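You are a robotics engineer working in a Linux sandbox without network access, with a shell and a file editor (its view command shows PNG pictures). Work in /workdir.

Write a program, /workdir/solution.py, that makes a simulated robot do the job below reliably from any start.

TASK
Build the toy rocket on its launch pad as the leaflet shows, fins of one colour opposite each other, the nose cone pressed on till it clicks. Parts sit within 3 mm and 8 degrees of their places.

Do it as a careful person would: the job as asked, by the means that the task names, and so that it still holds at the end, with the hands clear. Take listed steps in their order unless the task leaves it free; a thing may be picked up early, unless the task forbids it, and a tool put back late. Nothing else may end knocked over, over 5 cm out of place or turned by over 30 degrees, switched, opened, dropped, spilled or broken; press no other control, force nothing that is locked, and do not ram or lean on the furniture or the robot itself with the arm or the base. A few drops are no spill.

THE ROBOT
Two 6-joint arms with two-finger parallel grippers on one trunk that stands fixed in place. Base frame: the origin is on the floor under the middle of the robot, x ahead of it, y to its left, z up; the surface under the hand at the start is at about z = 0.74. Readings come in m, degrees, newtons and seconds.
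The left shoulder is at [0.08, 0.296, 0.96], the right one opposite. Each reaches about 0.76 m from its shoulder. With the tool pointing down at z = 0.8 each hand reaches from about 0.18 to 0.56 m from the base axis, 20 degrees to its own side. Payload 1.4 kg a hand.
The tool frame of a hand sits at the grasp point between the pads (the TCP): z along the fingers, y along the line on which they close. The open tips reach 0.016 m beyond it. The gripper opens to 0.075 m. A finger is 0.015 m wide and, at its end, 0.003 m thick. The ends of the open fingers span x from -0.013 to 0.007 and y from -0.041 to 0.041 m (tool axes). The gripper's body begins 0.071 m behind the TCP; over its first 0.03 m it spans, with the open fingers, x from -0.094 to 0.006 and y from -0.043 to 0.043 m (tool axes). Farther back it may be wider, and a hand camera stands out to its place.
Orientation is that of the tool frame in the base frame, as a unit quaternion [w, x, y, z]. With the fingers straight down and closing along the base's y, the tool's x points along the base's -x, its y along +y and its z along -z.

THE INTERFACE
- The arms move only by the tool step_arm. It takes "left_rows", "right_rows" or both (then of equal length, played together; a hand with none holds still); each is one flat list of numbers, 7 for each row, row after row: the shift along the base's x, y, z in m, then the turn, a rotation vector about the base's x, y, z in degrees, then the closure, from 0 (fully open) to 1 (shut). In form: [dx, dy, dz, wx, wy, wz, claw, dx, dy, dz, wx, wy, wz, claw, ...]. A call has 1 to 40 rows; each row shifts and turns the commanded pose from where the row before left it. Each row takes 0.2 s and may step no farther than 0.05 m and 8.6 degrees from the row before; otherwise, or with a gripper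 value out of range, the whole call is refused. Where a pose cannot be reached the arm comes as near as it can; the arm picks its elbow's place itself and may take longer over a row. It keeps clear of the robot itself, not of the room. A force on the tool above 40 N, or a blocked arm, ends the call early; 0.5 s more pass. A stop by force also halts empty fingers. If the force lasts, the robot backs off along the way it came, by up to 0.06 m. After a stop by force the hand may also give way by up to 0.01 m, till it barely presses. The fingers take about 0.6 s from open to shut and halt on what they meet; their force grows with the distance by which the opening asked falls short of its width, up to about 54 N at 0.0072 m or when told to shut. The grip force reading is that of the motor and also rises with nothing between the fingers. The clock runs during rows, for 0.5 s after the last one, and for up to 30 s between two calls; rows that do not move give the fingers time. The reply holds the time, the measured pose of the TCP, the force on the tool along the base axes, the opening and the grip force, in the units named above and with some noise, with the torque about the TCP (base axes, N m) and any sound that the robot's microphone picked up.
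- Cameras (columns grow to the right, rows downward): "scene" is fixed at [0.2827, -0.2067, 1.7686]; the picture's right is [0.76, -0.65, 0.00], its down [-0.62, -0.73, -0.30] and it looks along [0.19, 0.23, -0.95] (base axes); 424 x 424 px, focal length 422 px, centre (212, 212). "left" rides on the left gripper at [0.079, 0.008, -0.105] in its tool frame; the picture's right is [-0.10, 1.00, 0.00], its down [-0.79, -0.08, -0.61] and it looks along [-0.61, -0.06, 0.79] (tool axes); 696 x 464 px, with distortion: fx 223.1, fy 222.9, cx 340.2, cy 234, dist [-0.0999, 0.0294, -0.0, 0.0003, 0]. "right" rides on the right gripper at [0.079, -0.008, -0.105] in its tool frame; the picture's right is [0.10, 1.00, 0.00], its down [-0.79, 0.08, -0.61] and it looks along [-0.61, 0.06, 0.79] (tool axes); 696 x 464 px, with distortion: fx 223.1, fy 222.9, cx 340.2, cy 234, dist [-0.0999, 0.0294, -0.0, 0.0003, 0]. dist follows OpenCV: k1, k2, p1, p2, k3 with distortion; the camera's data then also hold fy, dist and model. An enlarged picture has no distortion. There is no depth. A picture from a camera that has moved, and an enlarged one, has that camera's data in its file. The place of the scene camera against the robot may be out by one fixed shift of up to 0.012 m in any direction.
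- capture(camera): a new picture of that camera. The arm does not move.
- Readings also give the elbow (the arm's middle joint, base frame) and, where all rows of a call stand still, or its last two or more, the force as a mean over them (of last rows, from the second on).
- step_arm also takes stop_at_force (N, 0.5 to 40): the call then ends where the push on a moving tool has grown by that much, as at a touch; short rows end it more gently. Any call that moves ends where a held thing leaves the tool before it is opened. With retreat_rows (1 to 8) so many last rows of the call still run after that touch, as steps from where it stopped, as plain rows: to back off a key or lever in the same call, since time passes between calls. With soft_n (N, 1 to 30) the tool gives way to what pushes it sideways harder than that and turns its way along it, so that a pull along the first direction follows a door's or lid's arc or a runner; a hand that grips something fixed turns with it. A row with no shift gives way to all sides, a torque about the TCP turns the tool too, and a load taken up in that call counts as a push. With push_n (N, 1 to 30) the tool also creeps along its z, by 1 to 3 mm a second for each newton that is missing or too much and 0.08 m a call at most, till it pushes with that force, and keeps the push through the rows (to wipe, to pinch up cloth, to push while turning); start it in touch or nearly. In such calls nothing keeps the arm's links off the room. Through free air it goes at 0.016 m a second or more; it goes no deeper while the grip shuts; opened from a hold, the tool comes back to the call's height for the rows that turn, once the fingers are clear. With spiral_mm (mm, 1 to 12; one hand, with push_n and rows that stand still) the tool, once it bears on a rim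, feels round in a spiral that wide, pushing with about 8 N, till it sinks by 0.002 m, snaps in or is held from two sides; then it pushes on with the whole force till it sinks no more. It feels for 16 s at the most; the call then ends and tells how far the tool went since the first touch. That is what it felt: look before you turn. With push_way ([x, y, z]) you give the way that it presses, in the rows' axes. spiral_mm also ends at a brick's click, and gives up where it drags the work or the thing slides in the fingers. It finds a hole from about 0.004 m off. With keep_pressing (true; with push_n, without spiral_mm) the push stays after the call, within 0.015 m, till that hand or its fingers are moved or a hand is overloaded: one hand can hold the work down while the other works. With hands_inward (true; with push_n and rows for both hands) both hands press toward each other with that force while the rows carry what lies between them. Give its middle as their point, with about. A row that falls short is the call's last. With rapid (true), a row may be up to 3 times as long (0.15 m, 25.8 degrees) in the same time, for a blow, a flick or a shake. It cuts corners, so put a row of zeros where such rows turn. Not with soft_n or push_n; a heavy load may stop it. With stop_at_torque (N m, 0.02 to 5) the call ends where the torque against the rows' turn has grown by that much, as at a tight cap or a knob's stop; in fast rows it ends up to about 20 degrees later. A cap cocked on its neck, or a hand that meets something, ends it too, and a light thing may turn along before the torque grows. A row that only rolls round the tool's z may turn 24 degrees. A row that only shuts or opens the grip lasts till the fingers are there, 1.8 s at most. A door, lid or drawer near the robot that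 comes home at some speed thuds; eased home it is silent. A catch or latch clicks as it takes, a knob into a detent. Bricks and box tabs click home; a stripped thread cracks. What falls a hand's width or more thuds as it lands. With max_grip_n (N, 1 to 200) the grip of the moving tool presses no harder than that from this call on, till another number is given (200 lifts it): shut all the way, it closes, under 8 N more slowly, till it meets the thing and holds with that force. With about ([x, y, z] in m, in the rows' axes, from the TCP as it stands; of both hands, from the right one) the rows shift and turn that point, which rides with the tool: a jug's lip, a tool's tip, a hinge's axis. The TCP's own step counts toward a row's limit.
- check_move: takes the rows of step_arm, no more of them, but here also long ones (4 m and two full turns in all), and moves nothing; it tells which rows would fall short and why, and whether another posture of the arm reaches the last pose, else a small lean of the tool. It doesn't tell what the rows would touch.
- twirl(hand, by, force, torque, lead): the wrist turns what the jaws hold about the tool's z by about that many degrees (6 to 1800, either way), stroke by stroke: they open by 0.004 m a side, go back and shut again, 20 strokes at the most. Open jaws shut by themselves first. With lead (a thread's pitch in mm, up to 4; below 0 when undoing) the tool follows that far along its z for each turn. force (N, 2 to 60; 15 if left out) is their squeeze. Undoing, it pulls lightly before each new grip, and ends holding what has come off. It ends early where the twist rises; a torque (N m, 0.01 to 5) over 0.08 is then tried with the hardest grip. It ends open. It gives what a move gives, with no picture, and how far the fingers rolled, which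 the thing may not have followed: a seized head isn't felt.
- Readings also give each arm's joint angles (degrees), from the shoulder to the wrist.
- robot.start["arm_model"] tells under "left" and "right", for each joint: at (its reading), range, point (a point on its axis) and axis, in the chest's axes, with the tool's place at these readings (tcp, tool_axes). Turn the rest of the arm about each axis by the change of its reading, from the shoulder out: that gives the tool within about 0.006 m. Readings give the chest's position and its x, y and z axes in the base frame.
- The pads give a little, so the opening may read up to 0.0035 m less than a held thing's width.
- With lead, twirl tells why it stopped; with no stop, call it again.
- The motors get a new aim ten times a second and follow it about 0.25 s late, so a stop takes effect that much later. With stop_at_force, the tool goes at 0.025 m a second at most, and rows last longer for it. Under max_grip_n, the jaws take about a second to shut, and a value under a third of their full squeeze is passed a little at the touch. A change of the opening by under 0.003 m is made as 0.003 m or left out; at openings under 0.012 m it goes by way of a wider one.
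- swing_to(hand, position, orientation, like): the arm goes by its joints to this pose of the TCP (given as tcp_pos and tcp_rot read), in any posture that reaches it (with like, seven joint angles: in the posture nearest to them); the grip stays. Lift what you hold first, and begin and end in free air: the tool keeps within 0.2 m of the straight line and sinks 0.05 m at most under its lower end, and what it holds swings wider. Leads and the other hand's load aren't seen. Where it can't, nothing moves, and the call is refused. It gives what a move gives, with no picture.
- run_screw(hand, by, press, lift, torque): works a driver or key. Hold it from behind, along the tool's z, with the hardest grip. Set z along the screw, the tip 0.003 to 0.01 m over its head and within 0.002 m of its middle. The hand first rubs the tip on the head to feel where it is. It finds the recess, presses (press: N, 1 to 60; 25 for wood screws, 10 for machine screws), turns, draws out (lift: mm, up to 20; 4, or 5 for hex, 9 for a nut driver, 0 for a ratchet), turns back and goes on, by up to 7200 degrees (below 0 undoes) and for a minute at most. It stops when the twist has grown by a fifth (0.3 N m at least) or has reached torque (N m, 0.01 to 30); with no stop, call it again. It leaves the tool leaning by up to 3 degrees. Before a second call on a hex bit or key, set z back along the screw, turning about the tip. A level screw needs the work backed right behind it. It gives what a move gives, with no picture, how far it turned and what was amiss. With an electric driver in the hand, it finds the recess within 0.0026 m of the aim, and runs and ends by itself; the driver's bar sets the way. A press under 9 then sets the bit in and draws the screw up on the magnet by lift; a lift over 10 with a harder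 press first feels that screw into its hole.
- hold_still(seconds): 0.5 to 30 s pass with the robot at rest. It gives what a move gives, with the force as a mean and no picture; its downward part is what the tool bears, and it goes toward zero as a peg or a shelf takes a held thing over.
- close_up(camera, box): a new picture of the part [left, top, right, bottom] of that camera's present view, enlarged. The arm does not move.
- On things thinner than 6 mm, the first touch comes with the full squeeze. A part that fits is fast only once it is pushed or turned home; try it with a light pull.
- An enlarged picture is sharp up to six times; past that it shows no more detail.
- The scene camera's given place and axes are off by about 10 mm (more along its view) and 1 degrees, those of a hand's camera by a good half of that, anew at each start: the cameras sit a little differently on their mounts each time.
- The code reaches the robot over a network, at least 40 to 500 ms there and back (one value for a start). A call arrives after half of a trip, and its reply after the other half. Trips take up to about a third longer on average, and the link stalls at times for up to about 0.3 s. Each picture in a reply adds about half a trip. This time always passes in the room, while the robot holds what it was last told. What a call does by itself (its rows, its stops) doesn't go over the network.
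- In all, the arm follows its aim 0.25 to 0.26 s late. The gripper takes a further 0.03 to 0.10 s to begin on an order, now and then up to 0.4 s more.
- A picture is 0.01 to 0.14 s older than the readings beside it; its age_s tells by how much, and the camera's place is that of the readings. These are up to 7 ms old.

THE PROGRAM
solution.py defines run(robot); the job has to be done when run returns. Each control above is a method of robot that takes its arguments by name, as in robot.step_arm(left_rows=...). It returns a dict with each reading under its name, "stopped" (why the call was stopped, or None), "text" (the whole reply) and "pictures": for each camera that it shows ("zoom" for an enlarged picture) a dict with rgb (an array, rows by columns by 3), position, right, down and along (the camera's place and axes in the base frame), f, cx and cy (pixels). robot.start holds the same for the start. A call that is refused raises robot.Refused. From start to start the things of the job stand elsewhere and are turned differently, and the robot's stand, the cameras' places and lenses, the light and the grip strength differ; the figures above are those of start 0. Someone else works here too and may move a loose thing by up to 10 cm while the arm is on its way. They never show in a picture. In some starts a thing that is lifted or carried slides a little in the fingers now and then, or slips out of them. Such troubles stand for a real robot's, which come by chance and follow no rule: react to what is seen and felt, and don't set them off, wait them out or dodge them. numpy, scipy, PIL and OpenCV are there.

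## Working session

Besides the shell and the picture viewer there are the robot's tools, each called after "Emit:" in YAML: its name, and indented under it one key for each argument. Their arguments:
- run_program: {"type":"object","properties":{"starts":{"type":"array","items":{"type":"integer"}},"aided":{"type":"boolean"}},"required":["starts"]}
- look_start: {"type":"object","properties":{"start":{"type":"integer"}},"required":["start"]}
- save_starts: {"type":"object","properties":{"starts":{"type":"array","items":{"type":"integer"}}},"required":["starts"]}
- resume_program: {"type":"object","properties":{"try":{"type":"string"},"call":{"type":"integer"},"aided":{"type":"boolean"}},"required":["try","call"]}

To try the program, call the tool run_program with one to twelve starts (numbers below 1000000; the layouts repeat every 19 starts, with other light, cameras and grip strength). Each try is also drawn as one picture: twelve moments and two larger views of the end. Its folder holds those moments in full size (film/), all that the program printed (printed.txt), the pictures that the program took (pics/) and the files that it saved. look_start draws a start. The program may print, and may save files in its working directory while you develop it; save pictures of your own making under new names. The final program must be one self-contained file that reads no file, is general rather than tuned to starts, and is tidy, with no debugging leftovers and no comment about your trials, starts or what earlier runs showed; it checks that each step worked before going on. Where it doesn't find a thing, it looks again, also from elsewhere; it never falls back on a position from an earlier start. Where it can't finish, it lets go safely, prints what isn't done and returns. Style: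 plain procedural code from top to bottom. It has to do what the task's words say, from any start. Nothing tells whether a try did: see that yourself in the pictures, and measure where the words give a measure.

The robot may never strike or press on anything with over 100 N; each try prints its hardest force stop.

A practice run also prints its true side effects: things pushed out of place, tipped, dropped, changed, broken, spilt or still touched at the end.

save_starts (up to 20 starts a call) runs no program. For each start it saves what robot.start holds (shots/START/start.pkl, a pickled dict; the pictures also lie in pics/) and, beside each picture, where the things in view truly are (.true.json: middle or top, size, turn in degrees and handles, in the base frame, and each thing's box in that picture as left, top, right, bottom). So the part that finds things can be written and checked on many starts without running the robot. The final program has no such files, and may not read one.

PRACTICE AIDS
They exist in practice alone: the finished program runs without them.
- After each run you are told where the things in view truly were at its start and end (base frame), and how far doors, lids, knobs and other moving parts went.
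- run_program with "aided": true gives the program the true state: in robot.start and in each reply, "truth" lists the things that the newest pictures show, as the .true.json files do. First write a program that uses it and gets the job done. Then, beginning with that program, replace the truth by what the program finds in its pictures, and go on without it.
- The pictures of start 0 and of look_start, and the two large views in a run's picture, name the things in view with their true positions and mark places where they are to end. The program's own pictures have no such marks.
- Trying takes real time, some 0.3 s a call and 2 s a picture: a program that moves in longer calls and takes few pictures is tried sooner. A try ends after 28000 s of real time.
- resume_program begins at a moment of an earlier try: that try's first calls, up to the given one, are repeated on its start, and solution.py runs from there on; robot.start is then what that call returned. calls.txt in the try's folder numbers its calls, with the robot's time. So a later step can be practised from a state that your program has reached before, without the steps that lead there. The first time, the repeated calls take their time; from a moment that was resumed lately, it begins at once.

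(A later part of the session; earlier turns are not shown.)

```bash
cd /workdir/dev && cat p7_fit.py p8_job.py
```

```text
from p6_grip import *


# ---------------------------------------------------------------- fitting one part to another

def sight_joint(room, arm, base, point, extent):
    """Sees the held part and the part that it goes on in the same pictures, so that their offset is exact.
    The pictures show so many metres round the point, which is in the axes of that part."""
    thing, seat, views = room["things"][arm["holds"]], room["things"][base], []
    shape, seat["sightings"] = thing["shape"], []
    for eye in (other_arm(room, arm), arm):
        thing["T"] = held_pose(arm)
        view = photograph(eye, apply(seat["T"], point), extent)
        T, score = sight(room, view, base, seat["T"])
        if score < GOOD:
            raise Trouble("the %s is not where it was" % base)
        record(room, seat, view, T, score)
        views.append((view, inv(seat["T"]) @ view["T"]))
    for view, relative in views:
        view["T"] = seat["T"] @ relative
    views, hiders = [view for view, _ in views], hiders_of(room, arm["holds"])
    guess, fits = centred(arm, shape, held_pose(arm)), []
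    for view in views:
        for T in (fit([view], shape, guess, (0.004, 2), hiders=hiders)[0], locate(view, shape, [guess], 0.011, (0.004, 2), hiders)[0]):
            fits.append(fit(views, shape, centred(arm, shape, T), (0.003, 1), (6, 5, 4, 3, 3), hiders, lenient=True))
    T, score = max(fits, key=lambda f: f[1])
    for view in views: shown(view, shape, T, score, hiders)  # DEV
    T = nearest_alike(shape, T, held_pose(arm))
    note("  part", score, gap(held_pose(arm), T) / [MM, MM, MM, DEG, DEG, DEG], (inv(tool_pose(arm)) @ T)[:3, 3] * 1e3)  # DEV
    if score < 0.4:
        raise Trouble("the %s doesn't sit in the fingers as it did" % arm["holds"])
    thing["T"], arm["grip"] = T, inv(tool_pose(arm)) @ T


def watch_with_other_hand(room, arm, point):
    """Takes the free hand's camera to look at the point, as squarely across the working hand as it can."""
    helper = other_arm(room, arm)
    yaw = bearing(helper, point)
    set_jaws(helper, 0.02)
    look_from(room, helper, point, yaw + np.clip(wrapped(heading(tool_pose(arm)[:3, 1]) - yaw, 180), -25, 25), 45, 0.24)


def offset_from(arm, T):
    """Where the held thing is, in the axes of this pose."""
    return (inv(T) @ held_pose(arm))[:3, 3]


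def off(arm, T):  # DEV
    return np.r_[offset_from(arm, T) * 1e3, turn_vector((inv(T) @ held_pose(arm))[:3, :3]) / DEG].round(2)  # DEV


def rate_of(arm, joint, T):
    """How the held thing moves, in the axes of this pose, for each radian of the joint."""
    there = tool_pose(arm, arm["q"] + 0.01 * np.eye(6)[joint]) @ arm["grip"]
    return ((inv(T) @ there)[:3, 3] - offset_from(arm, T)) / 0.01


def trim_sideways(arm, mouth, aside):
    """Rolls the wrist, which moves the held thing sideways more finely than any other joint can."""
    wanted = arm["q"][5] + np.clip((aside - offset_from(arm, mouth)[1]) / rate_of(arm, 5, mouth)[1], -4 * DEG, 4 * DEG)
    for count in range(6):
        if abs(arm["q"][5] - wanted) < 0.25 * DEG:
            break
        arm["slack"][int(wanted > arm["q"][5]), 5] += 0.5 * (wanted - arm["q"][5]) * (count > 0)
        follow(arm, [np.r_[arm["q"][:5], wanted]], free=False)
    note("trim", count, "left", (arm["q"][5] - wanted) / DEG)  # DEV


def feel_in(arm, mouth, nudge):
    """Lowers the held thing on the mouth by the shoulder alone. While it bears there, the wrist
    slides it forward, so that its low side catches the edge and it sinks in."""
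    height, rate, aims = offset_from(arm, mouth)[2], rate_of(arm, 1, mouth)[2], []
    for step in range(13):
        depth = np.interp(step, [0, 3, 8, 12], [0.001 - height, 0.002, 0.004, 0.008])
        aim = arm["q"] + arm["slack"].mean(0)
        aim[1] += np.ptp(arm["slack"][:, 1]) / 2 - (height + depth) / rate
        aim[3] -= np.interp(step, [3, 8, 11], [0, nudge, 0]) * DEG
        aims.append(aim)
    q = arm["q"]  # DEV
    play(arm, aims + aims[-1:] * 3)
    note("felt", (arm["q"] - q) / DEG, arm["reply"][arm["side"] + "_ft_force"])  # DEV
    relax(arm)


def thread(room, arm, base, mouth, pitch, short, extent, nudge):
    """Starts the held part into a close fit that has no lead-in. The mouth is in the axes of the base
    part, its x towards the arm. The part comes down pitched and a little short of it."""
    seat, point = room["things"][base], mouth[:3, 3]
    carry(room, arm, seat["T"] @ mouth @ pose(ry(pitch), [0.008, 0, 0.018]))
    watch_with_other_hand(room, arm, apply(seat["T"], point))
    sight_joint(room, arm, base, point, extent)
    note("first seen", off(arm, seat["T"] @ mouth))  # DEV
    for aside in (0, 0, 0.4, -0.4, 0, 0.8, -0.8, 0):
        for _ in range(4):
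            settle(arm, carry_to(arm, seat["T"] @ mouth @ pose(ry(pitch), [short - 0.001, 0, 0.003])), 0.001, 3)
            relax(arm)
            sight_joint(room, arm, base, point, extent)
            (x, y, z), rate = offset_from(arm, seat["T"] @ mouth), rate_of(arm, 1, seat["T"] @ mouth)
            note("hover", off(arm, seat["T"] @ mouth), "lands", (x - z * rate[0] / rate[2]) * 1e3)  # DEV
            if abs(y) < 0.002 and 0.0008 < z < 0.005 and abs(x - z * rate[0] / rate[2] - short) < 0.00125:
                break
        trim_sideways(arm, seat["T"] @ mouth, aside * MM)
        feel_in(arm, seat["T"] @ mouth, nudge)
        sight_joint(room, arm, base, point, extent)
        x, y, z = offset_from(arm, seat["T"] @ mouth)
        note("DOWN", arm["holds"], aside, off(arm, seat["T"] @ mouth), arm["reply"][arm["side"] + "_ft_force"])  # DEV
        if z < -0.0015 and np.hypot(x, y) < 0.002:
            return
        glide(arm, shifted(tool_pose(arm), (0.009 - min(z, 0)) * UP), free=False)
    raise Trouble("the %s won't go onto the %s" % (arm["holds"], base))


def slide_down(room, arm, base, mouth, depths):
    """Guides the part down by stages, as far as it follows. Gives the depth that it has reached."""
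    for depth in depths:
        goal = room["things"][base]["T"] @ mouth @ pose(p=-depth * UP)
        glide(arm, carry_to(arm, goal), 0.004, free=False)
        note("slide", depth, off(arm, goal), arm["reply"][arm["side"] + "_ft_force"])  # DEV
        if offset_from(arm, goal)[2] > 0.008:
            break
    return depth - offset_from(arm, goal)[2]


def ease_in(room, arm, base, mouth, extent):
    """Starts the held part, upright, into a fit that has a lead-in."""
    seat, point = room["things"][base], mouth[:3, 3]
    carry(room, arm, seat["T"] @ shifted(mouth, 0.022 * UP))
    watch_with_other_hand(room, arm, apply(seat["T"], point))
    sight_joint(room, arm, base, point, extent)
    note("first seen", off(arm, seat["T"] @ mouth))  # DEV
    for _ in range(4):
        for _ in range(4):
            settle(arm, carry_to(arm, seat["T"] @ shifted(mouth, 0.004 * UP)), 0.0008, 3)
            sight_joint(room, arm, base, point, extent)
            note("hover", off(arm, seat["T"] @ mouth))  # DEV
            if size(offset_from(arm, seat["T"] @ mouth)[:2]) < 0.0018:
                break
        slide_down(room, arm, base, mouth, (0.006, 0.014))
        relax(arm)
        sight_joint(room, arm, base, point, extent)
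        note("DOWN", arm["holds"], off(arm, seat["T"] @ mouth))  # DEV
        x, y, z = offset_from(arm, seat["T"] @ mouth)
        if z < -0.005 and np.hypot(x, y) < 0.004:
            return
        glide(arm, shifted(tool_pose(arm), (0.012 - min(z, 0)) * UP), free=False)
    raise Trouble("the %s won't go onto the %s" % (arm["holds"], base))


def bear_down(arm, force, rows=6):
    """Presses straight down, more and more up to this force. Tells whether there was a click."""
    start = arm["q"] + arm["slack"].mean(0)
    lead = pushing(arm, arm["q"], -UP * force)
    lead += np.ptp(arm["slack"], axis=0) / 2 * np.sign(lead) * ramp(np.abs(lead), 0, 2 * DEG)
    play(arm, [start + share * lead for share in eased(rows)] + [start + lead] * 2)
    note("bear", force, arm["reply"][arm["side"] + "_ft_force"], (arm["q"] + arm["slack"].mean(0) - start) / DEG)  # DEV
    return any(sound in arm["reply"]["text"] for sound in ("snap", "click"))
from p7_fit import *


# ---------------------------------------------------------------- the leaflet's steps

PAD_TOP, POST_TOP = 0.0142, 0.085  # over the pad's foot
FLANGE_TOP, RAIL_TOP, TUBE_SEAT, SPIGOT_TOP = 0.0035, 0.0497, 0.0505, 0.0655  # over the hub's foot
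CONE_SEAT, TUBE_TOP = 0.0825, 0.094  # over the tube's foot
SLOT_RADIUS = 0.01645


def place_pad(room):
    """Sets the pad down where both hands can work on it."""
    pad, site = room["things"]["pad"], free_place(room, "pad", 0.056, (0.39, 0.04))
    if holding(room, "pad") or tilt(pad["T"]) > 3 or size(pad["T"][:2, 3] - site[:2]) > 0.025:
        targets = spun_targets(upright(site))
        put_down(room, holding(room, "pad") or take(room, "pad", plan_grip(room, "pad", grips_for(room, "pad"), targets)), targets)
    if tilt(pad["T"]) > 4:
        raise Trouble("the pad doesn't stand level")


def destine(room, arm, base, place):
    """Takes note where on the base part the held part is to go."""
    room["things"][arm["holds"]].update(seat=(base, place), worker=arm)


def fasten(room, name):
    """Takes note that the part is in its seat."""
    thing = room["things"][name]
    base, place = thing["seat"]
    thing.update(on=(base, place), raised=room["things"][base]["raised"] + place[2, 3], sightings=[])
    carry_along(room)


def inspect(room, name):
    """How far a mounted part stands above its place. If neither hand's camera finds it there, it is not mounted."""
    thing = room["things"][name]
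    worker = thing["worker"]
    for arm in (other_arm(room, worker), worker):
        if arm is worker or size(tool_pose(arm)[:3, 3] - middle_of(thing)) > 0.22:
            go_home(room, other_arm(room, arm))
            look_from(room, arm, middle_of(thing), bearing(arm, middle_of(thing)) + 35 * (arm is worker and is_fin(thing)), 45, 0.24)
        proud = stands_proud(room, spot(room, arm, thing["on"][0], beside=name), name)
        if proud < np.inf:
            return proud
    thing.update(on=None, raised=0.0)
    raise Trouble("the %s is not in its place" % name)


def press_home(room, name, forces):
    """Checks that the mounted part is all the way down, and presses it there if it is not."""
    for _ in range(3):
        if inspect(room, name) < 0.0016:
            return
        _, arm, grip = plan_grip(room, name, grips_for(room, name))
        if arm is None:
            break
        close_on(room, arm, name, grip, 200)
        for force in forces:
            bear_down(arm, force)
        let_go(room, arm)
        room["things"][name]["worker"] = arm
    raise Trouble("the %s won't go all the way down" % name)


def slot_way(room):
    """The heading at which a slot faces the right arm."""
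    return bearing(room["arms"][1], room["things"]["pad"]["T"][:3, 3]) + 180


def mount_hub(room):
    hub, pad = room["things"]["hub"], room["things"]["pad"]
    if not hub["on"]:
        arm, target = fetch(room, "hub", spun_targets(upright(apply(pad["T"], POST_TOP * UP), slot_way(room)), 90, lean=40))
        destine(room, arm, "pad", upright(PAD_TOP * UP))
        mouth = upright(POST_TOP * UP, heading((inv(pad["T"]) @ target)[:3, 0]))
        ease_in(room, arm, "pad", mouth, 0.22)
        if slide_down(room, arm, "pad", mouth, (0.03, 0.05, POST_TOP - PAD_TOP + 0.002)) < 0.025:
            raise Trouble("the hub won't slide down the post")
        fasten(room, "hub")
        let_go(room, arm)
    arm = hub["worker"]
    go_home(room, other_arm(room, arm))
    look_from(room, arm, middle_of(hub), bearing(arm, middle_of(hub)), 30, 0.22)
    view = spot(room, arm, "pad", beside="hub")
    T, score = sight(room, view, "hub", hub["T"])
    note("hub on pad", (inv(pad["T"]) @ T)[:3, 3] * 1e3)  # DEV
    if score < GOOD or size((inv(pad["T"]) @ T)[:3, 3] - PAD_TOP * UP) > 0.005:
        hub.update(on=None, raised=0.0)
        raise Trouble("the hub is not down on the pad")
    record(room, hub, view, T, score)


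def slot_place(slot):
    return upright(FLANGE_TOP * UP, 90 * slot) @ pose(p=[SLOT_RADIUS, 0, 0])


def slots_taken(room):
    """The colour of the fin in each of the hub's slots that has one."""
    fins = [rider for rider in riders_of(room, room["things"]["hub"]) if is_fin(rider)]
    return {round(heading(fin["on"][1][:3, 0]) / 90) % 4: fin["shape"]["paint"] for fin in fins}


def slot_colours(room, view, slot):
    """Votes for what the view shows in this slot: a yellow fin, a blue one or none."""
    things, eye = room["things"], view["T"][:3, 3]
    blade = block(np.arange(9, 42, 2), [0], np.arange(3, 43, 2))
    points = apply(things["hub"]["T"] @ slot_place(slot), blade[blade[:, 0] + blade[:, 2] < 56] * MM)
    hiders = [(shape, T, 1) for shape, T in [*hiders_of(room, "hub"), (things["hub"]["shape"], things["hub"]["T"])] if "fin" not in shape]
    hiders += [(fin_shape("blue"), things["hub"]["T"] @ slot_place(slot + k), 9) for k in (1, 2, 3)]
    for shape, T, far in hiders:
        points = points[~blocked(shape["solids"], apply(inv(T), eye), apply(inv(T), points), far, -0.001)]
    u, v = project(view, points).astype(int).T
    inside = (u >= 0) & (u < view["rgb"].shape[1]) & (v >= 0) & (v < view["rgb"].shape[0])
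    shares = {paint: cv2.dilate(paint_share(view["rgb"], paint), np.ones((7, 7)))[v[inside], u[inside]] for paint in ("yellow", "blue")}
    return {None: np.sum(1 - np.maximum(*shares.values())), **{paint: share.sum() for paint, share in shares.items()}}


def see_slots(room, arm):
    """Looks how the hub is turned. Its quarters look alike but for the fins in them."""
    view, taken = spot(room, arm, "hub", 0.02), slots_taken(room)
    votes = [slot_colours(room, view, slot) for slot in range(4)]
    scores = [sum(votes[(slot + quarter) % 4][taken.get(slot)] for slot in range(4)) + 25 * (quarter == 0) for quarter in range(4)]
    note("quarters", np.array(scores), taken, np.array([list(v.values()) for v in votes]).round().astype(int).tolist())  # DEV
    for fin in filter(is_fin, riders_of(room, room["things"]["hub"])):
        fin["on"] = "hub", pose(rz(90 * np.argmax(scores))) @ fin["on"][1]
    carry_along(room)


def slot_angle(room, slot):
    """How far the hub has to turn for this slot to face the right arm."""
    return wrapped(slot_way(room) - heading(room["things"]["hub"]["T"][:3, 0]) - 90 * slot)


def slot_for(room, name):
    """The slot opposite the other fin of this colour, or else the free one that is nearest to hand."""
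    taken, paint = slots_taken(room), room["things"][name]["shape"]["paint"]
    return min((slot for slot in range(4) if slot not in taken),
               key=lambda slot: (taken.get((slot + 2) % 4) != paint, abs(slot_angle(room, slot))))


def plan_turn(room, angle, arms):
    """The best way (cost, arm, grip, sweep) to turn the hub by its spigot through this angle, or half of it."""
    hub, best = room["things"]["hub"], (np.inf, None, None, 0)
    centre, level = hub["T"][:3, 3], turn_onto(hub["T"][:3, 2], UP) @ hub["T"][:3, :3]
    for arm in arms:
        for sweep in (angle, angle - 360 * np.sign(angle), angle / 2):
            for aside, lean in block((0, -20, 20), (13, 3), [0])[:, :2]:
                grip = pose(level.T @ hand_turn(bearing(arm, centre) + aside - sweep / 2, lean), [0, 0, SPIGOT_TOP + 0.004])
                cost = abs(sweep) / 90 + abs(aside) / 40 + (arm is room["arms"][0]) + (lean < 10) + 5 * (abs(sweep) < abs(angle))
                for share, back in ((0, 0), (0, 0.06), (0.5, 0), (1, 0), (1, 0.03)):
                    if cost < best[0]:
                        cost += strain(room, arm, turned(backed(hub["T"] @ grip, back), rz(share * sweep), centre), 0.056, rocket_parts(room))
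                best = min(best, (cost, arm, grip, sweep), key=lambda b: b[0])
    note("turn hub", best[0], best[1] and best[1]["side"], best[3])  # DEV
    return best


def present_slot(room, name):
    """Turns the hub on the post till the slot for this fin faces the right arm."""
    hub = room["things"]["hub"]
    for _ in range(4):
        angle = slot_angle(room, slot_for(room, name))
        if abs(angle) < 12:
            return
        _, arm, grip, sweep = plan_turn(room, angle, [arm for arm in room["arms"] if not arm["holds"]])
        if arm is None:
            break
        go_home(room, other_arm(room, arm))
        close_on(room, arm, "hub", grip, 20)
        start, centre, path = shifted(tool_pose(arm), 0.001 * UP), apply(hub["T"], SPIGOT_TOP * UP), [arm["q"]]
        for share in eased(int(abs(sweep) / 5) + 3):
            q = joints_for(arm, turned(start, rz(share * sweep), centre), path[-1])
            path.append(path[-1] if q is None or joint_room(arm, q) < 2 else q)
        follow(arm, path[1:], free=False)
        let_go(room, arm, 0.03)
        see_slots(room, arm)
    raise Trouble("the hub won't turn")


def mount_fin(room, name):
    arm = room["arms"][1]
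    if name not in rocket_parts(room):
        present_slot(room, name)
        fetch_fin(room, name)
        place = slot_place(slot_for(room, name))
        mouth = shifted(place, (RAIL_TOP - FLANGE_TOP) * UP)
        destine(room, arm, "hub", place)
        thread(room, arm, "hub", mouth, -4, 0.001, 0.115, 3)
        if slide_down(room, arm, "hub", mouth, (0.015, 0.027, 0.038, RAIL_TOP - FLANGE_TOP + 0.002)) < 0.012:
            raise Trouble("the %s won't slide down its slot" % name)
        fasten(room, name)
        let_go(room, arm, 0.04)
    press_home(room, name, (5, 9))


def mount_tube(room):
    hub = room["things"]["hub"]
    if not room["things"]["tube"]["on"]:
        arm, target = fetch(room, "tube", spun_targets(upright(apply(hub["T"], SPIGOT_TOP * UP)), 10, lean=40))
        spin = pose(rz(heading(inv(arm["grip"])[:3, 1]) + 90))
        arm["grip"] = arm["grip"] @ spin
        mouth = upright(SPIGOT_TOP * UP, heading((inv(hub["T"]) @ target @ spin)[:3, 0]))
        destine(room, arm, "hub", upright(TUBE_SEAT * UP))
        thread(room, arm, "hub", mouth, 7, 0.0025, 0.16, 4)
        slide_down(room, arm, "hub", mouth, (0.007, SPIGOT_TOP - TUBE_SEAT + 0.004))
        fasten(room, "tube")
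        let_go(room, arm, 0.04)
    press_home(room, "tube", (8, 16, 24))


def mount_cone(room):
    tube = room["things"]["tube"]
    arm, target = fetch(room, "cone", spun_targets(upright(apply(tube["T"], (TUBE_TOP - 0.005) * UP))))
    mouth = upright(TUBE_TOP * UP, heading((inv(tube["T"]) @ target)[:3, 0]))
    destine(room, arm, "tube", upright(CONE_SEAT * UP))
    ease_in(room, arm, "tube", mouth, 0.17)
    fasten(room, "cone")
    let_go(room, arm)


def press_cone(room):
    """Puts the cone in the tube and presses it from above, harder and harder till it clicks."""
    if not room["things"]["cone"]["on"]:
        mount_cone(room)
    elif inspect(room, "cone") < 0.0008:
        return
    for _ in range(3):
        _, arm, grip = plan_grip(room, "cone", grips_for(room, "cone"))
        if arm is None:
            break
        close_on(room, arm, "cone", grip, 200)
        clicked = any(bear_down(arm, force) for force in (8, 14, 20, 26, 31, 35))
        let_go(room, arm)
        room["things"]["cone"]["worker"] = arm
        if inspect(room, "cone") < (0.0018 if clicked else 0.0008):
            return
    raise Trouble("the cone won't click")


# ---------------------------------------------------------------- the job

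def free_hands(room):
    """After a trouble: lets go of mounted parts, lifts the others clear, and finds out whether they are still held.
    A part that was lost right over its seat may have dropped into it. One that is held badly is set down."""
    for arm in sorted(room["arms"][::(-1) ** room["doubt"]], key=lambda arm: bool(arm["holds"])):
        name = arm["holds"]
        thing = room["things"].get(name)
        relax(arm)
        if name in rocket_parts(room)[1:]:
            let_go(room, arm)
        elif name and arm["width"] < 0.5 * arm["held_width"]:
            base, place = thing.get("seat", ("pad", pose(p=[1, 0, 0])))
            over_seat = size(gap(held_pose(arm), room["things"][base]["T"] @ place)[:2]) < 0.012
            thing["T"], arm["holds"], arm["lift"] = None, None, 0.0
            if over_seat:
                fasten(room, name)
        get_clear(room, arm)
    for arm in room["arms"]:
        if arm["holds"] and (not held_well(room, arm) or room["doubt"] == 3):
            put_down(room, arm)
        elif not arm["holds"]:
            set_jaws(arm, 0.05)


def look_again(room):
    free_hands(room)
    survey(room)
    hub, arm = room["things"]["hub"], room["arms"][1]
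    if hub["on"]:
        find_fins(room)
        go_home(room, room["arms"][0])
        look_from(room, arm, middle_of(hub), bearing(arm, middle_of(hub)), 25, 0.26)
        see_slots(room, arm)


def attempt(room, step, *arguments):
    """Tries the step a few times, and looks at everything anew in between. Tells whether it is done."""
    for count in range(7):
        room["doubt"] = max(0, count - 1)
        try:
            if count:
                look_again(room)
            step(room, *arguments)
            return True
        except (Trouble, room["arms"][0]["robot"].Refused) as trouble:
            print("Trouble:", trouble)
            note("TROUBLE", trouble)  # DEV
    return False


def clear_hands(room):
    """Sets down whatever is still held and takes the hands away."""
    for arm in room["arms"]:
        if arm["holds"] in rocket_parts(room)[1:]:
            let_go(room, arm)
        elif arm["holds"]:
            put_down(room, arm)
    for arm in sorted(room["arms"], key=lambda arm: -tool_pose(arm)[2, 3]):
        go_home(room, arm)


def run(robot):
    room = new_room(robot)
    steps = [("finding the parts", survey), ("setting the pad down", place_pad), ("the hub", mount_hub), ("finding the fins", find_fins),
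             *(("the " + name, mount_fin, name) for name in FINS), ("the body tube", mount_tube), ("the nose cone", press_cone)]
    room, steps = resumed(robot, room, steps)  # DEV
    while steps and attempt(room, *steps[0][1:]):
        steps.pop(0)
        checkpoint(room, str(10 - len(steps)))  # DEV
    attempt(room, clear_hands)
    print("Not done: " + ", ".join(step[0] for step in steps) if steps else "The rocket is built.")
```

```bash
cd /workdir/dev && cat dbg.py build.py b.sh s.sh l.sh ed.py v.py; ls
```

```text
import pickle, time, os, traceback
np.set_printoptions(precision=3,suppress=True,linewidth=220)
DBG=dict(n=0,calls=0,truth={},t0=time.time(),views=[],room=None,clock=0)
def note(*a):
    with open('out.txt','a') as f: f.write('[%d|%d] '%(DBG['calls'],DBG['n'])+' '.join(('%.3g'%x if isinstance(x,float) else str(np.round(x,3 if np.abs(x).max()<1.2 else 1)) if isinstance(x,np.ndarray) and x.size else str(x)) for x in a)+'\n')
class Spy:
    Refused=None
    def __init__(s,r):
        s.r=r;s.start=r.start;s.Refused=r.Refused;s.take(r.start)
    def take(s,r):
        for t in r.get('truth') or []:
            DBG['truth'].setdefault(t['name'],[]).append((DBG['calls'],t))
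    def __getattr__(s,k):
        def f(**kw):
            if DBG['calls']>CAP:raise KeyError('cap')
            r=getattr(s.r,k)(**kw);DBG['calls']+=1;s.take(r)
            extra=[l for l in r['text'].split('\n') if not l.startswith(('left_','right_','clock','chest')) and 'times; it has' not in l and 'joints allow' not in l and 'head pan' not in l]
            if extra or r.get('stopped'):note('  >>',k,{a:b for a,b in kw.items() if 'rows' not in a},r.get('stopped'),extra)
            if k=='close_up':DBG['pic']=r['pictures']['zoom']
            return r
        return f
def _draw(v,m,T,img,hiders=(),col=None):
    e=seen_edges(v,m,T,hiders)
    if len(e['points']):
        uv,n=in_picture(v,e,T)
        for (x,y),p,r in zip(uv.clip(-99,999),e['paints'],e['rim']): cv2.circle(img,(int(x*16),int(y*16)),14,col or ((255,255,255) if p else (255,0,255) if r else (0,255,255)),-1,cv2.LINE_AA,4)
_photograph=photograph
def photograph(arm,*a,**k):
    v=_photograph(arm,*a,**k);DBG['n']+=1;v['n']=DBG['n'];v['raw']=DBG['pic']['rgb'];v['drawn']=v['raw'].copy()
    os.makedirs('v',exist_ok=True);cv2.imwrite('v/%03d.jpg'%v['n'],v['raw'][...,::-1],[1,92])
    DBG['views'].append(dict(n=v['n'],call=DBG['calls'],side=arm['side'],f=v['f'],c=v['c'],T=v['T'],q=v['q'],tool=tool_pose(arm),width=arm['width'],fits=[]))
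    return v
def shown(v,shape,T,score,hiders=()):
    _draw(v,shape,T,v['drawn'],hiders);v['k']=v.get('k',0)+1
    cv2.putText(v['drawn'],'%d %s %.2f'%(v['n'],shape['sign'],score),(5,24*v['k']),0,.75,(255,255,0),2)
    cv2.imwrite('v/%03d.jpg'%v['n'],v['drawn'][...,::-1],[1,92])
    DBG['views'][v['n']-1]['fits'].append((shape['sign'],shape['reach'],v['T'].copy(),T,score))
_play=play
def play(arm,aims,**k):
    _play(arm,aims,**k);r=arm['reply'];h=arm['side']
    DBG.setdefault('plays',[]).append(dict(call=DBG['calls'],side=h,aim=arm['aim'].copy(),q=arm['q'].copy(),w=np.r_[r.get(h+'_mean force',r[h+'_ft_force']),r[h+'_wrist_torque']],J=chain(arm,arm['q'])[1],holds=arm['holds'],clock=r['clock']))
    return r
NAMES={'pad':'launch pad','hub':'fin hub','tube':'rocket body tube','cone':'nose cone','holder':'fin holder'}
def versus(room):
    for n,t in room['things'].items():
        if t['T'] is None: note('   ',n,'not found');continue
        L=DBG['truth'].get(NAMES.get(n,n.split()[-2:][0]+' rocket fin'))
        c=middle_of(t)
        if not L: note('   ',n,c,tilt(t['T']));continue
        tr=min((x for k,x in L if k==L[-1][0]),key=lambda x:size(c-x['centre']))
        note('   ',n,c,'err',(c-tr['centre'])*1e3,'tilt',tilt(t['T']),tr['tilt'],'yaw',heading(t['T'][:3,0]),tr['yaw'],'n',len(t['sightings']))
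    for a in room['arms']:note('   ',a['side'],a['errors'][:6]/DEG,a['errors'][6:9]*1e3,a['errors'][9:]/DEG,'slack',a['slack'].ravel()/DEG)
    note('    floor',room['floor']*1e3-700,'far',room['far'],'cpu',time.process_time())
def checkpoint(room,tag):
    r=dict(room);r['wide']=[];robot=room['arms'][0]['robot']
    keep=[(a['reply'],a['lens']) for a in room['arms']]
    for a in room['arms']:
        a['robot']=None;a['reply']={k:v for k,v in a['reply'].items() if k!='pictures'}
    pickle.dump((r,DBG['calls'],DBG['n']),open('ck_%s.pkl'%tag,'wb'))
    for a in room['arms']:a['robot']=robot
    note('CHECKPOINT',tag,DBG['calls'])
def restore(robot,path):
    room,DBG['calls'],DBG['n0']=pickle.load(open('/workdir/runs/'+path,'rb'))
    for a in room['arms']:a['robot']=robot
    return room
_run=run
def run(robot):
    try:_run(Spy(robot))
    except Exception:note(traceback.format_exc());print(traceback.format_exc()[-600:])
    pickle.dump(dict(views=DBG['views'],truth=DBG['truth'],plays=DBG.get('plays')),open('dbg.pkl','wb'));note('END',time.time()-DBG['t0'],time.process_time())
CAP=1100
RESUME=None
def resumed(robot,room,steps):
    return (room,steps) if not RESUME else (restore(robot,'%s/ck_%d.pkl'%RESUME),steps[RESUME[1]:])
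import sys,re
final='--final' in sys.argv
out=[]
for f in [a for a in sys.argv[1:] if not a.startswith('--')]:
    s=open('/workdir/dev/'+f).read()
    s=re.sub(r'^from (p\d_\w+|dbg) import \*\n','',s,flags=re.M)
    if final: s=''.join(l for l in s.splitlines(True) if not l.rstrip().endswith('# DEV'))
    out.append(s.strip('\n')+'\n')
open('/workdir/solution.py','w').write('\n\n'.join(out))
cd /workdir/dev && python3 build.py p0_base.py p1_vision.py p2_arm.py p3_room.py p4_look.py p5_survey.py "$@" dbg.py && python3 -c "
import sys;sys.path.insert(0,'/workdir');import solution" && rm -rf /workdir/__pycache__
# usage: s.sh RUNPREFIX : summary of each start
for d in /workdir/runs/$1_start*; do echo "== ${d##*/}: $(grep -c CHECKPOINT $d/out.txt) steps, $(grep END $d/out.txt | cut -c1-40), downs $(grep DOWN $d/out.txt | awk '{printf "%s ", $3=="first"||$3=="second"?"f":substr($3,1,1)}')"; grep "TROUBLE\|Error\|out of reach" $d/out.txt | cut -c1-${W:-125} | head -${N:-9}; done
# usage: l.sh RUN from to [grep -v pattern]
awk -F'[][|]' -v a=$2 -v b=$3 '$2>=a && $2<=b' /workdir/runs/$1/out.txt | grep -v "${4:-^$}" | sed 's/  */ /g; s/\[ /[/g' | cut -c1-${W:-150}
def sub(f,a,b,n=1):
    f='/workdir/dev/'+f;s=open(f).read();assert s.count(a)>=1,(f,a);open(f,'w').write(s.replace(a,b,n))
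def cut(f,a,b,new):
    f='/workdir/dev/'+f;s=open(f).read();i=s.index(a);j=s.index(b,i+1) if b else len(s);open(f,'w').write(s[:i]+new+s[j:])
import sys,glob,cv2
sys.path.insert(0,'/workdir/dev')
from mont import sheet
d=sorted(glob.glob('/workdir/runs/%s*'%sys.argv[1]))[0];F=sorted(glob.glob(d+'/v/*.jpg'));N=[]
for a in sys.argv[4:]:
    if ':' in a:
        i,j=a.split(':');i=int(i);N+=F[i-(i>0):(int(j) if j else None)]
    else:N.append(F[int(a)-(int(a)>0)])
sheet([cv2.imread(f)[...,::-1] for f in N],int(sys.argv[2]),scale=float(sys.argv[3]))
a.png
b.png
b.sh
build.py
bundle.py
c.png
cal.py
cal2.py
cal3.py
cams.pkl
col.py
dbg.py
e1.py
e2.py
e3.py
e4.py
e5.py
ed.py
end.py
f1.py
f2.py
f3.py
fits.pkl
g1.py
g2.py
geo.py
k1.py
kin.py
l.sh
l1.py
l2.py
lab.py
maprows.pkl
mont.py
o1.py
o10.py
o2.py
o3.py
o4.py
o5.py
o5a.txt
o5b.txt
o6.py
o7.py
o8.py
o9.py
ok.npy
old
p0_base.py
p1_vision.py
p2_arm.py
p3_room.py
p4_look.py
p5_survey.py
p6_grip.py
p7_fit.py
p8_job.py
plot.py
q1.py
q2.py
q3.py
reach.py
s.sh
sheet.py
sheet0.png
sheet1.png
t1.py
truths.txt
tv.py
v.py
vis.py
x1.py
x2.py
x3.py
x4.py
x5.py
x6.py
x7.py
x8.py
x9.py
x_map.py
z.py
```

```bash
cd /workdir/dev && cat o2.py o10.py o6.py o5.py; N=12 sh s.sh 023
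```

```text
import sys,glob,pickle
from p5_survey import *
from mont import sheet
np.set_printoptions(precision=2,suppress=True,linewidth=200)
def load(run,n):
    d=sorted(glob.glob('/workdir/runs/%s*'%run))[0];F=sorted(glob.glob(d+'/pics/*zoom*.png'),key=lambda f:int(f.split('/')[-1].split('_')[0]));D=pickle.load(open(d+'/dbg.pkl','rb'))['views']
    v=D[n-1];im=cv2.imread(F[n-1-len(D)])[...,::-1]
    return dict(rgb=cv2.GaussianBlur(im.astype(np.float32),(0,0),0.8),raw=im.copy(),maps={},f=v['f'],c=v['c'],T=v['T'],tool=v['tool'],width=v['width'],fits=v['fits'])
def draw(v,m,T,hiders=(),img=None):
    img=v['raw'].copy() if img is None else img;e=seen_edges(v,m,T,hiders);uv,_=in_picture(v,e,T)
    for (x,y),p in zip(uv.clip(-99,999),e['paints']): cv2.circle(img,(int(x*16),int(y*16)),14,(255,255,255) if p else (0,255,255),-1,cv2.LINE_AA,4)
    return img
def room_of(run,tag):
    return pickle.load(open(sorted(glob.glob('/workdir/runs/%s*'%run))[0]+'/ck_%s.pkl'%tag,'rb'))[0]
if __name__=='__main__':
    ims=[]
    for run,ck,n in (('014_start0','014_start0',56),('015','014_start0',16),('014_start9','014_start9',51),('014_start9','014_start9',52)):
        v=load(run,n);r=room_of(ck,'hub');h=r['things']['holder'];hid=[(t['shape'],t['T']) for k,t in r['things'].items() if 'fin' in k]
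        T,s=locate(v,holder_shape(),[h['T']],0.014,(0.01,2),hid);T,s=fit([v],holder_shape(),T,(0.01,2),hiders=hid);print(s);ims.append(draw(v,holder_shape(),T,hid))
    sheet(ims,2,scale=1.2)
import sys,pickle,time
sys.path.insert(0,'/workdir');import solution as S
from solution import *
S.note=lambda *a:None
for run,ck,name in (('023_start8',8,'tube'),('023_start5',2,'hub')):
  room=pickle.load(open('/workdir/runs/%s/ck_%d.pkl'%(run,ck),'rb'))[0];th=room['things'];sh=th[name]['shape'];print(run,th['pad']['T'][:3,3],room['far'])
  for a in room['arms']:a['q']=posture(a,home_pose(a))
  for c in ((0.37,0.23),(0.3,0.26),(0.42,0.3)):
    o=''
    for yaw in range(0,360,30):
      T=pose(rz(yaw)@ry(90)@rz(45));th[name]['T']=shifted(T,np.r_[c,room['floor']]-[*apply(T,sh['middle'])[:2],foot_of(sh,T)])
      t0=time.time();p=plan_grip(room,name,grips_for(room,name),handy_targets(room,name));o+=' %d:%.1f%s'%(yaw,p[0],p[1]['side'][0] if p[1] else '')
    print(c,o,'%.1fs'%(time.time()-t0),flush=True)
import sys,pickle,time
sys.path.insert(0,'/workdir');import solution as S
from solution import *
S.note=lambda *a:None
room=pickle.load(open('/workdir/runs/021_start9/ck_9.pkl','rb'))[0];th=room['things'];sh=th['cone']['shape']
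for a in room['arms']:a['q']=posture(a,home_pose(a))
tg=spun_targets(upright(apply(th['tube']['T'],(TUBE_TOP-0.005)*UP)))
for c in ((0.38,0.21),(0.38,0.26),(0.33,0.26),(0.3,0.2),(0.37,-0.2)):
  o=''
  for yaw in range(0,360,30):
    T=pose(rz(yaw)@ry(103));th['cone']['T']=shifted(T,np.r_[c,room['floor']]-[*apply(T,sh['middle'])[:2],foot_of(sh,T)])
    t0=time.time();p=plan_grip(room,'cone',grips_for(room,'cone'),tg);o+=' %d:%.1f%s'%(yaw,p[0],p[1]['side'][0] if p[1] else '')
  print(c,o,'%.1fs'%(time.time()-t0),flush=True)
import sys,pickle,json,glob,time
sys.path.insert(0,'/workdir');import solution as S
from solution import *
LOG=[]
S.note=lambda *a:None
class R:pass
def room_for(s):
    r=R();r.start=pickle.load(open('/workdir/shots/%d/start.pkl'%s,'rb'));room=new_room(r);room['floor']=0.749
    L={}
    for f in glob.glob('/workdir/shots/%d/pics/*.true.json'%s):
        x=json.load(open(f))
        for t in x if isinstance(x,list) else x['things']:L[t['name']]=t
    for n,tn in NAMES.items():
        t=L[tn];sh=room['things'][n]['shape'];yaw=(wrapped(t['yaw']+90,180) if n=='holder' else t['yaw'])
        T=pose(rz(yaw+90*(t['tilt']>45))@ry(t['tilt'] if t['tilt']>45 else 0));room['things'][n]['T']=shifted(T,t['centre']-apply(T,sh['middle']))
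    b=L['green project board'];room['board']=(apply(pose(rz(b['yaw']),b['centre']),block((-.33,.33),(-.15,.15),(0,)))[[0,1,3,2],:2]).astype(np.float32)
    room['far']=0.02+max(room['board'][:,0].max(),*(apply(t["T"], t["shape"]["skin"])[:, 0].max() for t in loose_things(room)))
    carry_along(room)
    for a in room['arms']:a['q']=posture(a,home_pose(a))
    return room
def f(p):return '%4.1f%s'%(p[0],p[1]['side'][0] if p[1] else '-')
def fix(room,n,base,place):
    room['things'][n]['seat']=(base,place);fasten(room,n)
def P(room,n,t=None):return plan_grip(room,n,grips_for(room,n),t)
if __name__=='__main__':
  for s in map(int,sys.argv[1:] or range(19)):
    room=room_for(s);th=room['things'];out=[];right=room['arms'][1];t0=time.time()
    site=free_place(room,'pad',0.056,(0.39,0.04));out.append('%2d site %s'%(s,site[:2].round(2)))
    out.append('pad'+f(P(room,'pad',spun_targets(upright(site)))))
    th['pad']['T']=upright(site)
    p=P(room,'hub',spun_targets(upright(site+POST_TOP*UP,slot_way(room)),90,lean=40));out.append('hub'+f(p)+('S' if p[1] and p[2][2,3]>0.05 else ''))
    fix(room,'hub','pad',upright(PAD_TOP*UP,slot_way(room)))
    out.append('turn'+f(plan_turn(room,179,room['arms']))+f(plan_turn(room,90,room['arms'])))
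    mouth=th['hub']['T']@upright(RAIL_TOP*UP)@pose(p=[0.01645,0,0]);o='fins'
    for k,n in enumerate(FINS):
        p=P(room,n);o+=f(p);fix(room,n,'hub',upright(FLANGE_TOP*UP,90*k)@pose(p=[SLOT_RADIUS,0,0]))
        if p[1] and k==0:w=max(strain(room,right,mouth@pose(ry(a),[x,0,z])@p[2],0.022,rocket_parts(room)) for a,x,z in((-4,.008,.018),(0,0,-.046)))
    out.append(o+' ins %.1f'%w)
    if tilt(th['tube']['T'])>45:
        out.append('STAND'+f(P(room,'tube',handy_targets(room,'tube'))));th['tube']['T']=upright(free_place(room,'tube',0.04,(0.37,0.2)))
    out.append('tube'+f(P(room,'tube',spun_targets(upright(apply(th['hub']['T'],SPIGOT_TOP*UP)),10,lean=40))))
    fix(room,'tube','hub',upright(TUBE_SEAT*UP));c=middle_of(th['cone']);o='cone %s'%c[:2].round(2);T0=th['cone']['T']
    for yaw in range(0,360,60):
        T=pose(rz(yaw)@ry(103));th['cone']['T']=shifted(T,c-apply(T,th['cone']['shape']['middle']))
        p=P(room,'cone',spun_targets(upright(apply(th['tube']['T'],(TUBE_TOP-0.005)*UP))));o+=f(p)
        if p[0]>4:o+='(%s)'%f(P(room,'cone',handy_targets(room,'cone'))).strip()
    out.append(o);fix(room,'cone','tube',upright(CONE_SEAT*UP))
    out.append('press'+f(P(room,'cone')))
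    print(' '.join(out),'%.0fs'%(time.time()-t0),flush=True)
== 023_start10: 10 steps, [494|152] END 1.16e+03 152, downs h f f f f t c 
[76|46] TROUBLE the right arm was stopped in row 2 (right hand): the force on the tool passed its limit at 40 N (the readings
== 023_start11: 10 steps, [578|189] END 1.5e+03 184, downs h f f f f f t c 
[384|129] TROUBLE the tube is not where it was
[404|136] TROUBLE the tube is not where it was
[427|145] TROUBLE the tube is not where it was
[453|154] TROUBLE the tube is not where it was
[488|165] TROUBLE the left arm was stopped in row 7 (left hand): the held thing left the tool; the commanded pose is now the 
== 023_start12: 10 steps, [480|148] END 1.14e+03 133, downs h f f f f f t c 
== 023_start13: 10 steps, [586|180] END 1.54e+03 169, downs h f f f f t c 
[378|123] TROUBLE the left arm was stopped in row 7 (left hand): the held thing left the tool; the commanded pose is now the 
[414|133] TROUBLE the tube is not where it was
[440|142] TROUBLE the tube is not where it was
[465|151] TROUBLE the tube is not where it was
[506|161] TROUBLE the left arm was stopped in row 7 (left hand): the held thing left the tool; the commanded pose is now the 
== 023_start14: 10 steps, [424|140] END 1.11e+03 146, downs h f f f f t c c 
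== 023_start18: 10 steps, [591|174] END 1.51e+03 172, downs h f f f f t c 
[60|41] TROUBLE the left arm was stopped in row 9 (left hand): the held thing left the tool; the commanded pose is now the me
[338|110] TROUBLE the fingers have missed the hub
[375|119] TROUBLE the fingers have missed the hub
[510|155] TROUBLE the left arm was stopped in row 9 (left hand): the held thing left the tool; the commanded pose is now the 
== 023_start4: 9 steps, [1101|263] END 2.89e+03 271, downs h f f f f f f f f f t c 
[245|96] TROUBLE the fingers have missed the hub
[414|141] TROUBLE the fingers have missed the hub
[666|196] TROUBLE the cone won't click
[755|210] TROUBLE the cone won't click
[811|220] TROUBLE the left arm was stopped in row 14 (left hand): the arm was blocked; the commanded pose is now the measured
[878|230] TROUBLE the right arm was stopped in row 14 (right hand): the arm was blocked; the commanded pose is now the measur
[983|244] TROUBLE the cone won't click
[1085|258] TROUBLE the cone won't click
    if DBG['calls']>CAP:raise KeyError('cap')
KeyError: 'cap'
== 023_start5: 2 steps, [693|218] END 1.33e+03 268, downs 
[48|36] TROUBLE the pad is not where it was
[72|45] TROUBLE the left arm was stopped in row 7 (left hand): the held thing left the tool; the commanded pose is now the me
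[119|62] TROUBLE the left arm was stopped in row 10 (left hand): the held thing left the tool; the commanded pose is now the 
[217|88] TROUBLE the hub can't be brought to its place
[310|114] TROUBLE the hub can't be brought to its place
[409|140] TROUBLE the hub can't be brought to its place
[502|166] TROUBLE the hub can't be brought to its place
[597|192] TROUBLE the hub can't be brought to its place
[692|218] TROUBLE the hub can't be brought to its place
== 023_start7: 10 steps, [404|133] END 1.15e+03 145, downs h f f f f t c 
== 023_start8: 10 steps, [965|274] END 2.02e+03 262, downs h f f f f f t c 
[52|40] TROUBLE the pad is not where it was
[356|121] TROUBLE the left arm was stopped in row 8 (left hand): the force on the tool passed its limit at 42 N (the readings
[443|145] TROUBLE the tube can't be brought to its place
[532|171] TROUBLE the tube can't be brought to its place
[591|185] TROUBLE the tube can't be seen in the fingers
[699|214] TROUBLE the tube can't be brought to its place
[734|224] TROUBLE a place is out of the left arm's reach
```

```bash
cd /workdir/runs && grep -h "heard" 02*/out.txt | sed 's/.*heard/heard/' | cut -c1-80 | sort | uniq -c; for s in 4 7 14; do echo == $s; grep -A400 "CHECKPOINT 9" 023_start$s/out.txt | grep "heard\|proud\|bear\|DOWN" | sed 's/  */ /g' | cut -c1-150 | head -14; done; cd ../dev; W=170 sh l.sh 023_start5 30 48 "travel\|>>"; W=170 sh l.sh 023_start8 36 52 "travel\|>>"
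```

```text
      1 heard: snap', 'stops so far: 1, the hardest at 40 N']
      1 heard: snap', 'stops so far: 1, the hardest at 42 N']
      9 heard: snap']
      1 heard: thud', 'stopped in row 10 (left hand): the held thing left the tool; the 
== 4
[594|187] DOWN cone [ 0.7 -0. -9.1 0.1 -1.8 -0. ]
[610|189] bear 8 [0.1, 0.9, 9.1] [ 0. 0.204 0.189 0.021 -0.184 0.02 ]
[611|189] bear 14 [-0.9, -1.2, 14.3] [ 0. 0.166 0.092 0.196 -0.261 0.005]
[612|189] >> step_arm {} None ['heard: snap']
[612|189] bear 20 [-1.4, -1.7, 21.2] [ 0. 0.202 0.391 -0.19 -0.199 0. ]
[618|190] proud cone 0.812 [-0.5 0. 1.9 -0.4 0.5 0. ]
[631|192] bear 8 [-2.0, -1.2, 8.2] [ 0. 0.185 0.218 -0.073 -0.181 -0.002]
[632|192] bear 14 [0.0, -0.1, 16.2] [ 0. 0.126 0.078 0.126 -0.004 0. ]
[633|192] bear 20 [-0.7, -0.5, 21.3] [ 0. 0.1 0.379 0.06 -0.221 -0.007]
[634|192] bear 26 [-1.3, -0.6, 26.0] [ 0. 0.793 0.03 0.07 -0.253 -0.019]
[635|192] bear 31 [0.4, 1.1, 32.3] [0. 0.148 0.031 0.002 0.035 0. ]
[636|192] bear 35 [-2.1, -2.8, 34.6] [ 0. 0.187 -0.048 0.022 -0.117 0. ]
[642|193] proud cone 0.799 [-0.5 0. 1.9 -0.3 0.5 0. ]
[655|195] bear 8 [0.0, 0.2, 10.8] [ 0. 0.128 0.164 -0.013 -0.043 0. ]
== 7
[381|130] DOWN cone [ 0.6 0.3 -8.8 0.1 -1.6 0.1]
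[395|132] bear 8 [-0.6, -0.3, 11.6] [ 0. 0.126 0.052 0.127 0. -0.035]
[396|132] bear 14 [0.0, 0.6, 16.3] [ 0.008 0.143 0.039 0.117 0.072 -0.088]
[397|132] >> step_arm {} None ['heard: snap']
[397|132] bear 20 [-0.8, -0.6, 21.9] [0. 0.159 0.44 0.147 0. 0. ]
[403|133] proud cone 0.831 [-0.6 0.6 1.3 0.2 0.2 0. ]
== 14
[390|133] DOWN cone [ 6.7 2.4 0.4 0.3 -2.1 0.2]
[402|137] DOWN cone [ 0.6 0.4 -8.8 0.6 -2.8 0.1]
[415|139] bear 8 [0.3, 0.0, 10.5] [0. 0.156 0.085 0.06 0. 0.008]
[416|139] bear 14 [-0.1, -0.6, 15.2] [0.092 0.102 0.015 0.263 0. 0. ]
[417|139] >> step_arm {} None ['heard: snap']
[417|139] bear 20 [-0.4, 0.7, 21.2] [ 0.065 0.203 0.454 0.056 -0.005 0. ]
[423|140] proud cone 0.942 [-0.335 0.384 0.495 0.276 0.232 -0.024]
[31|24] search hub right [0.412 0.206 0.774] 0.954 [0.401 0.17 0.748] 1.12 0.748
[32|25] search holder right [0.465 -0.101 0.774] 0.864 [0.486 -0.088 0.748] 0.412 0.748
[35|27] search hub right [0.36 0.15 0.774] 0.352 [0.363 0.179 0.741] 0.905 0.74
[36|28] search hub right [0.621 0.383 0.774] 0.12 [0.63 0.426 0.78 ] 92.7 0.756
[37|29] search hub right [0.453 -0.115 0.774] 0.218 [0.476 -0.154 0.759] 85.4 0.735
[38|30] search holder right [0.456 -0.102 0.774] 0.826 [0.481 -0.086 0.742] 0.704 0.741
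[41|32] search hub right [0.381 0.241 0.771] 0.937 [0.369 0.19 0.754] 1.3 0.754
[42|33] search holder right [0.292 -0.21 0.77 ] 0.0696 [0.481 -0.083 0.752] 4.22 0.747
[43|34] search pad right [0.488 -0.026 0.77 ] 0.512 [0.542 0.11 0.74 ] 1.51 0.738
[44|35] search pad right [0.491 -0.099 0.77 ] 0.13 [0.486 -0.075 0.769] 1.49 0.767
[45|35] board [0.292 -0.235] [0.627 0.436]
[45|35] pad [0.541 0.106 0.789] err [-14.6 8.8 -2.5] tilt 0.401 0 yaw -0.569 170 n 1
[45|35] hub [0.368 0.185 0.776] err [-14.7 9.7 -6. ] tilt 0.942 0 yaw 37.3 36 n 5
[45|35] holder [0.486 -0.083 0.747] err [-6.8 11.9 -9.4] tilt 1.23 0 yaw 3.36 -88 n 5
[45|35] tube [0.576 0.292 0.79 ] err [-17.9 8.1 -5.9] tilt 0.782 0 yaw 10.9 -5 n 2
[45|35] cone [0.399 0.304 0.77 ] err [-23.2 4.6 0.8] tilt 103 103 yaw 104 -84 n 2
[45|35] first yellow fin [0.485 -0.029 0.766] err [-7.6 11.9 -8.7] tilt 1.23 0 yaw -177 -178 n 0
[45|35] second yellow fin [0.488 -0.065 0.766] err [-5.5 -24. -8.9] tilt 1.23 0 yaw -177 -178 n 0
[45|35] first blue fin [0.49 -0.101 0.766] err [-4.4 -24. -9. ] tilt 1.23 0 yaw -177 -178 n 0
[45|35] second blue fin [0.492 -0.137 0.766] err [-5.3 12.1 -9.2] tilt 1.23 0 yaw -177 -178 n 0
[45|35] left [-1.5 -1. 2.1 3.1 -0.9 2.3] [0.273 -0.111 -0.005] [0.285 0.361 -0.011] slack [-0.687 -0.826 -1.068 -1.035 -0.693 -0.642 0.396 0.926 1.003 0.76 0.526 0.432]
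[45|35] right [1.5 0.2 0.1 0.7 -1.3 -0.4] [0.183 -0.008 0.013] [0.064 0.368 -0.014] slack [-0.347 -0.795 -1.133 -0.836 -0.671 -0.648 0.523 0.891 0.816 0.927 0.627 0.714]
[45|35] floor 46.1 far 0.64689934 cpu 47
[45|35] CHECKPOINT 1 45
[45|35] free place pad [0.028 0.39 0.06 ]
[45|35] plan pad 0.00882 left [0.459 -0.183 -0.869] [0. 0. 62.]
[48|36] sight pad left [0.04] [4.4 -1. -2.2 -0.1 -0.6 -0. ]
[48|36] TROUBLE the pad is not where it was
[38|30] search hub right [0.266 -0.052 0.772] 0.111 [0.295 -0.036 0.787] 87.3 0.763
[39|31] search hub right [0.628 0.164 0.772] 0.207 [0.658 0.219 0.761] 90.2 0.737
[40|32] search hub right [0.4 0.19 0.772] 0.0967 [0.411 0.167 0.756] 1.04 0.756
[41|33] search hub right [0.33 -0.076 0.772] 0.121 [0.289 -0.074 0.761] 87.3 0.737
[42|34] search holder right [0.33 -0.115 0.772] 0.726 [0.347 -0.101 0.742] 0.878 0.741
[43|35] search pad right [0.342 0.141 0.771] 0.52 [0.385 0.146 0.743] 0.803 0.742
[44|36] search pad right [0.405 0.102 0.771] 0.504 [0.386 0.148 0.742] 0.655 0.741
[47|38] search hub right [0.28 0.173 0.771] 0.933 [0.271 0.16 0.753] 0.891 0.753
[48|39] search holder right [0.328 -0.108 0.771] 0.861 [0.341 -0.093 0.745] 0.909 0.744
[49|39] board [0.171 -0.239] [0.482 0.425]
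[49|39] pad [0.385 0.149 0.793] err [-7.9 -0.8 1.8] tilt 0.599 0 yaw -1.75 -105 n 3
[49|39] hub [0.271 0.157 0.78 ] err [-7.9 -2. -1.8] tilt 0.735 0 yaw 22.8 -67 n 5
[49|39] holder [0.341 -0.094 0.753] err [-10. -0.3 -3.4] tilt 0.935 0 yaw 1.22 -88 n 5
[49|39] tube [0.358 0.49 0.76 ] err [-5.5 -2.4 -1.1] tilt 89.3 90 yaw -2.73 -4 n 1
[49|39] cone [0.69 0.025 0.74 ] err [407.4 54.7 -29.4] tilt 121 103 yaw 179 21 n 2
[49|39] first yellow fin [0.342 -0.041 0.773] err [-9. -0.6 -2.1] tilt 0.935 0 yaw -179 -178 n 0
[49|39] second yellow fin [0.343 -0.077 0.772] err [-10.3 35.4 -2.7] tilt 0.935 0 yaw -179 -178 n 0
[49|39] first blue fin [0.343 -0.113 0.772] err [-10.5 35.4 -3.2] tilt 0.935 0 yaw -179 -178 n 0
[49|39] second blue fin [0.344 -0.149 0.771] err [-9.7 -0.6 -3.8] tilt 0.935 0 yaw -179 -178 n 0
[49|39] left [0.9 -2.2 2.2 -0.7 0.8 0.6] [0.294 -0.332 -0.048] [-0.173 1.018 0.332] slack [-0.544 -0.915 -1.103 -0.979 -0.767 -0.708 0.39 0.925 1.038 0.918 0.691 0.552]
[49|39] right [0.6 -0.8 0.8 1.6 2. 3.8] [0.202 0.154 -0.033] [0.164 0.129 0.051] slack [-0.561 -0.887 -1.058 -0.978 -0.695 -0.72 0.498 0.921 0.913 0.913 0.759 0.608]
[49|39] floor 46.5 far 0.737 cpu 54.5
[49|39] CHECKPOINT 1 49
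[49|39] free place pad [0.032 0.4 0.07 ]
[49|39] plan pad 0.0997 left [0.459 -0.202 -0.865] [0. 0. 62.]
[52|40] sight pad left [0.049] [-1.3 13.7 -3.9 1.8 0.2 0. ]
[52|40] TROUBLE the pad is not where it was
```

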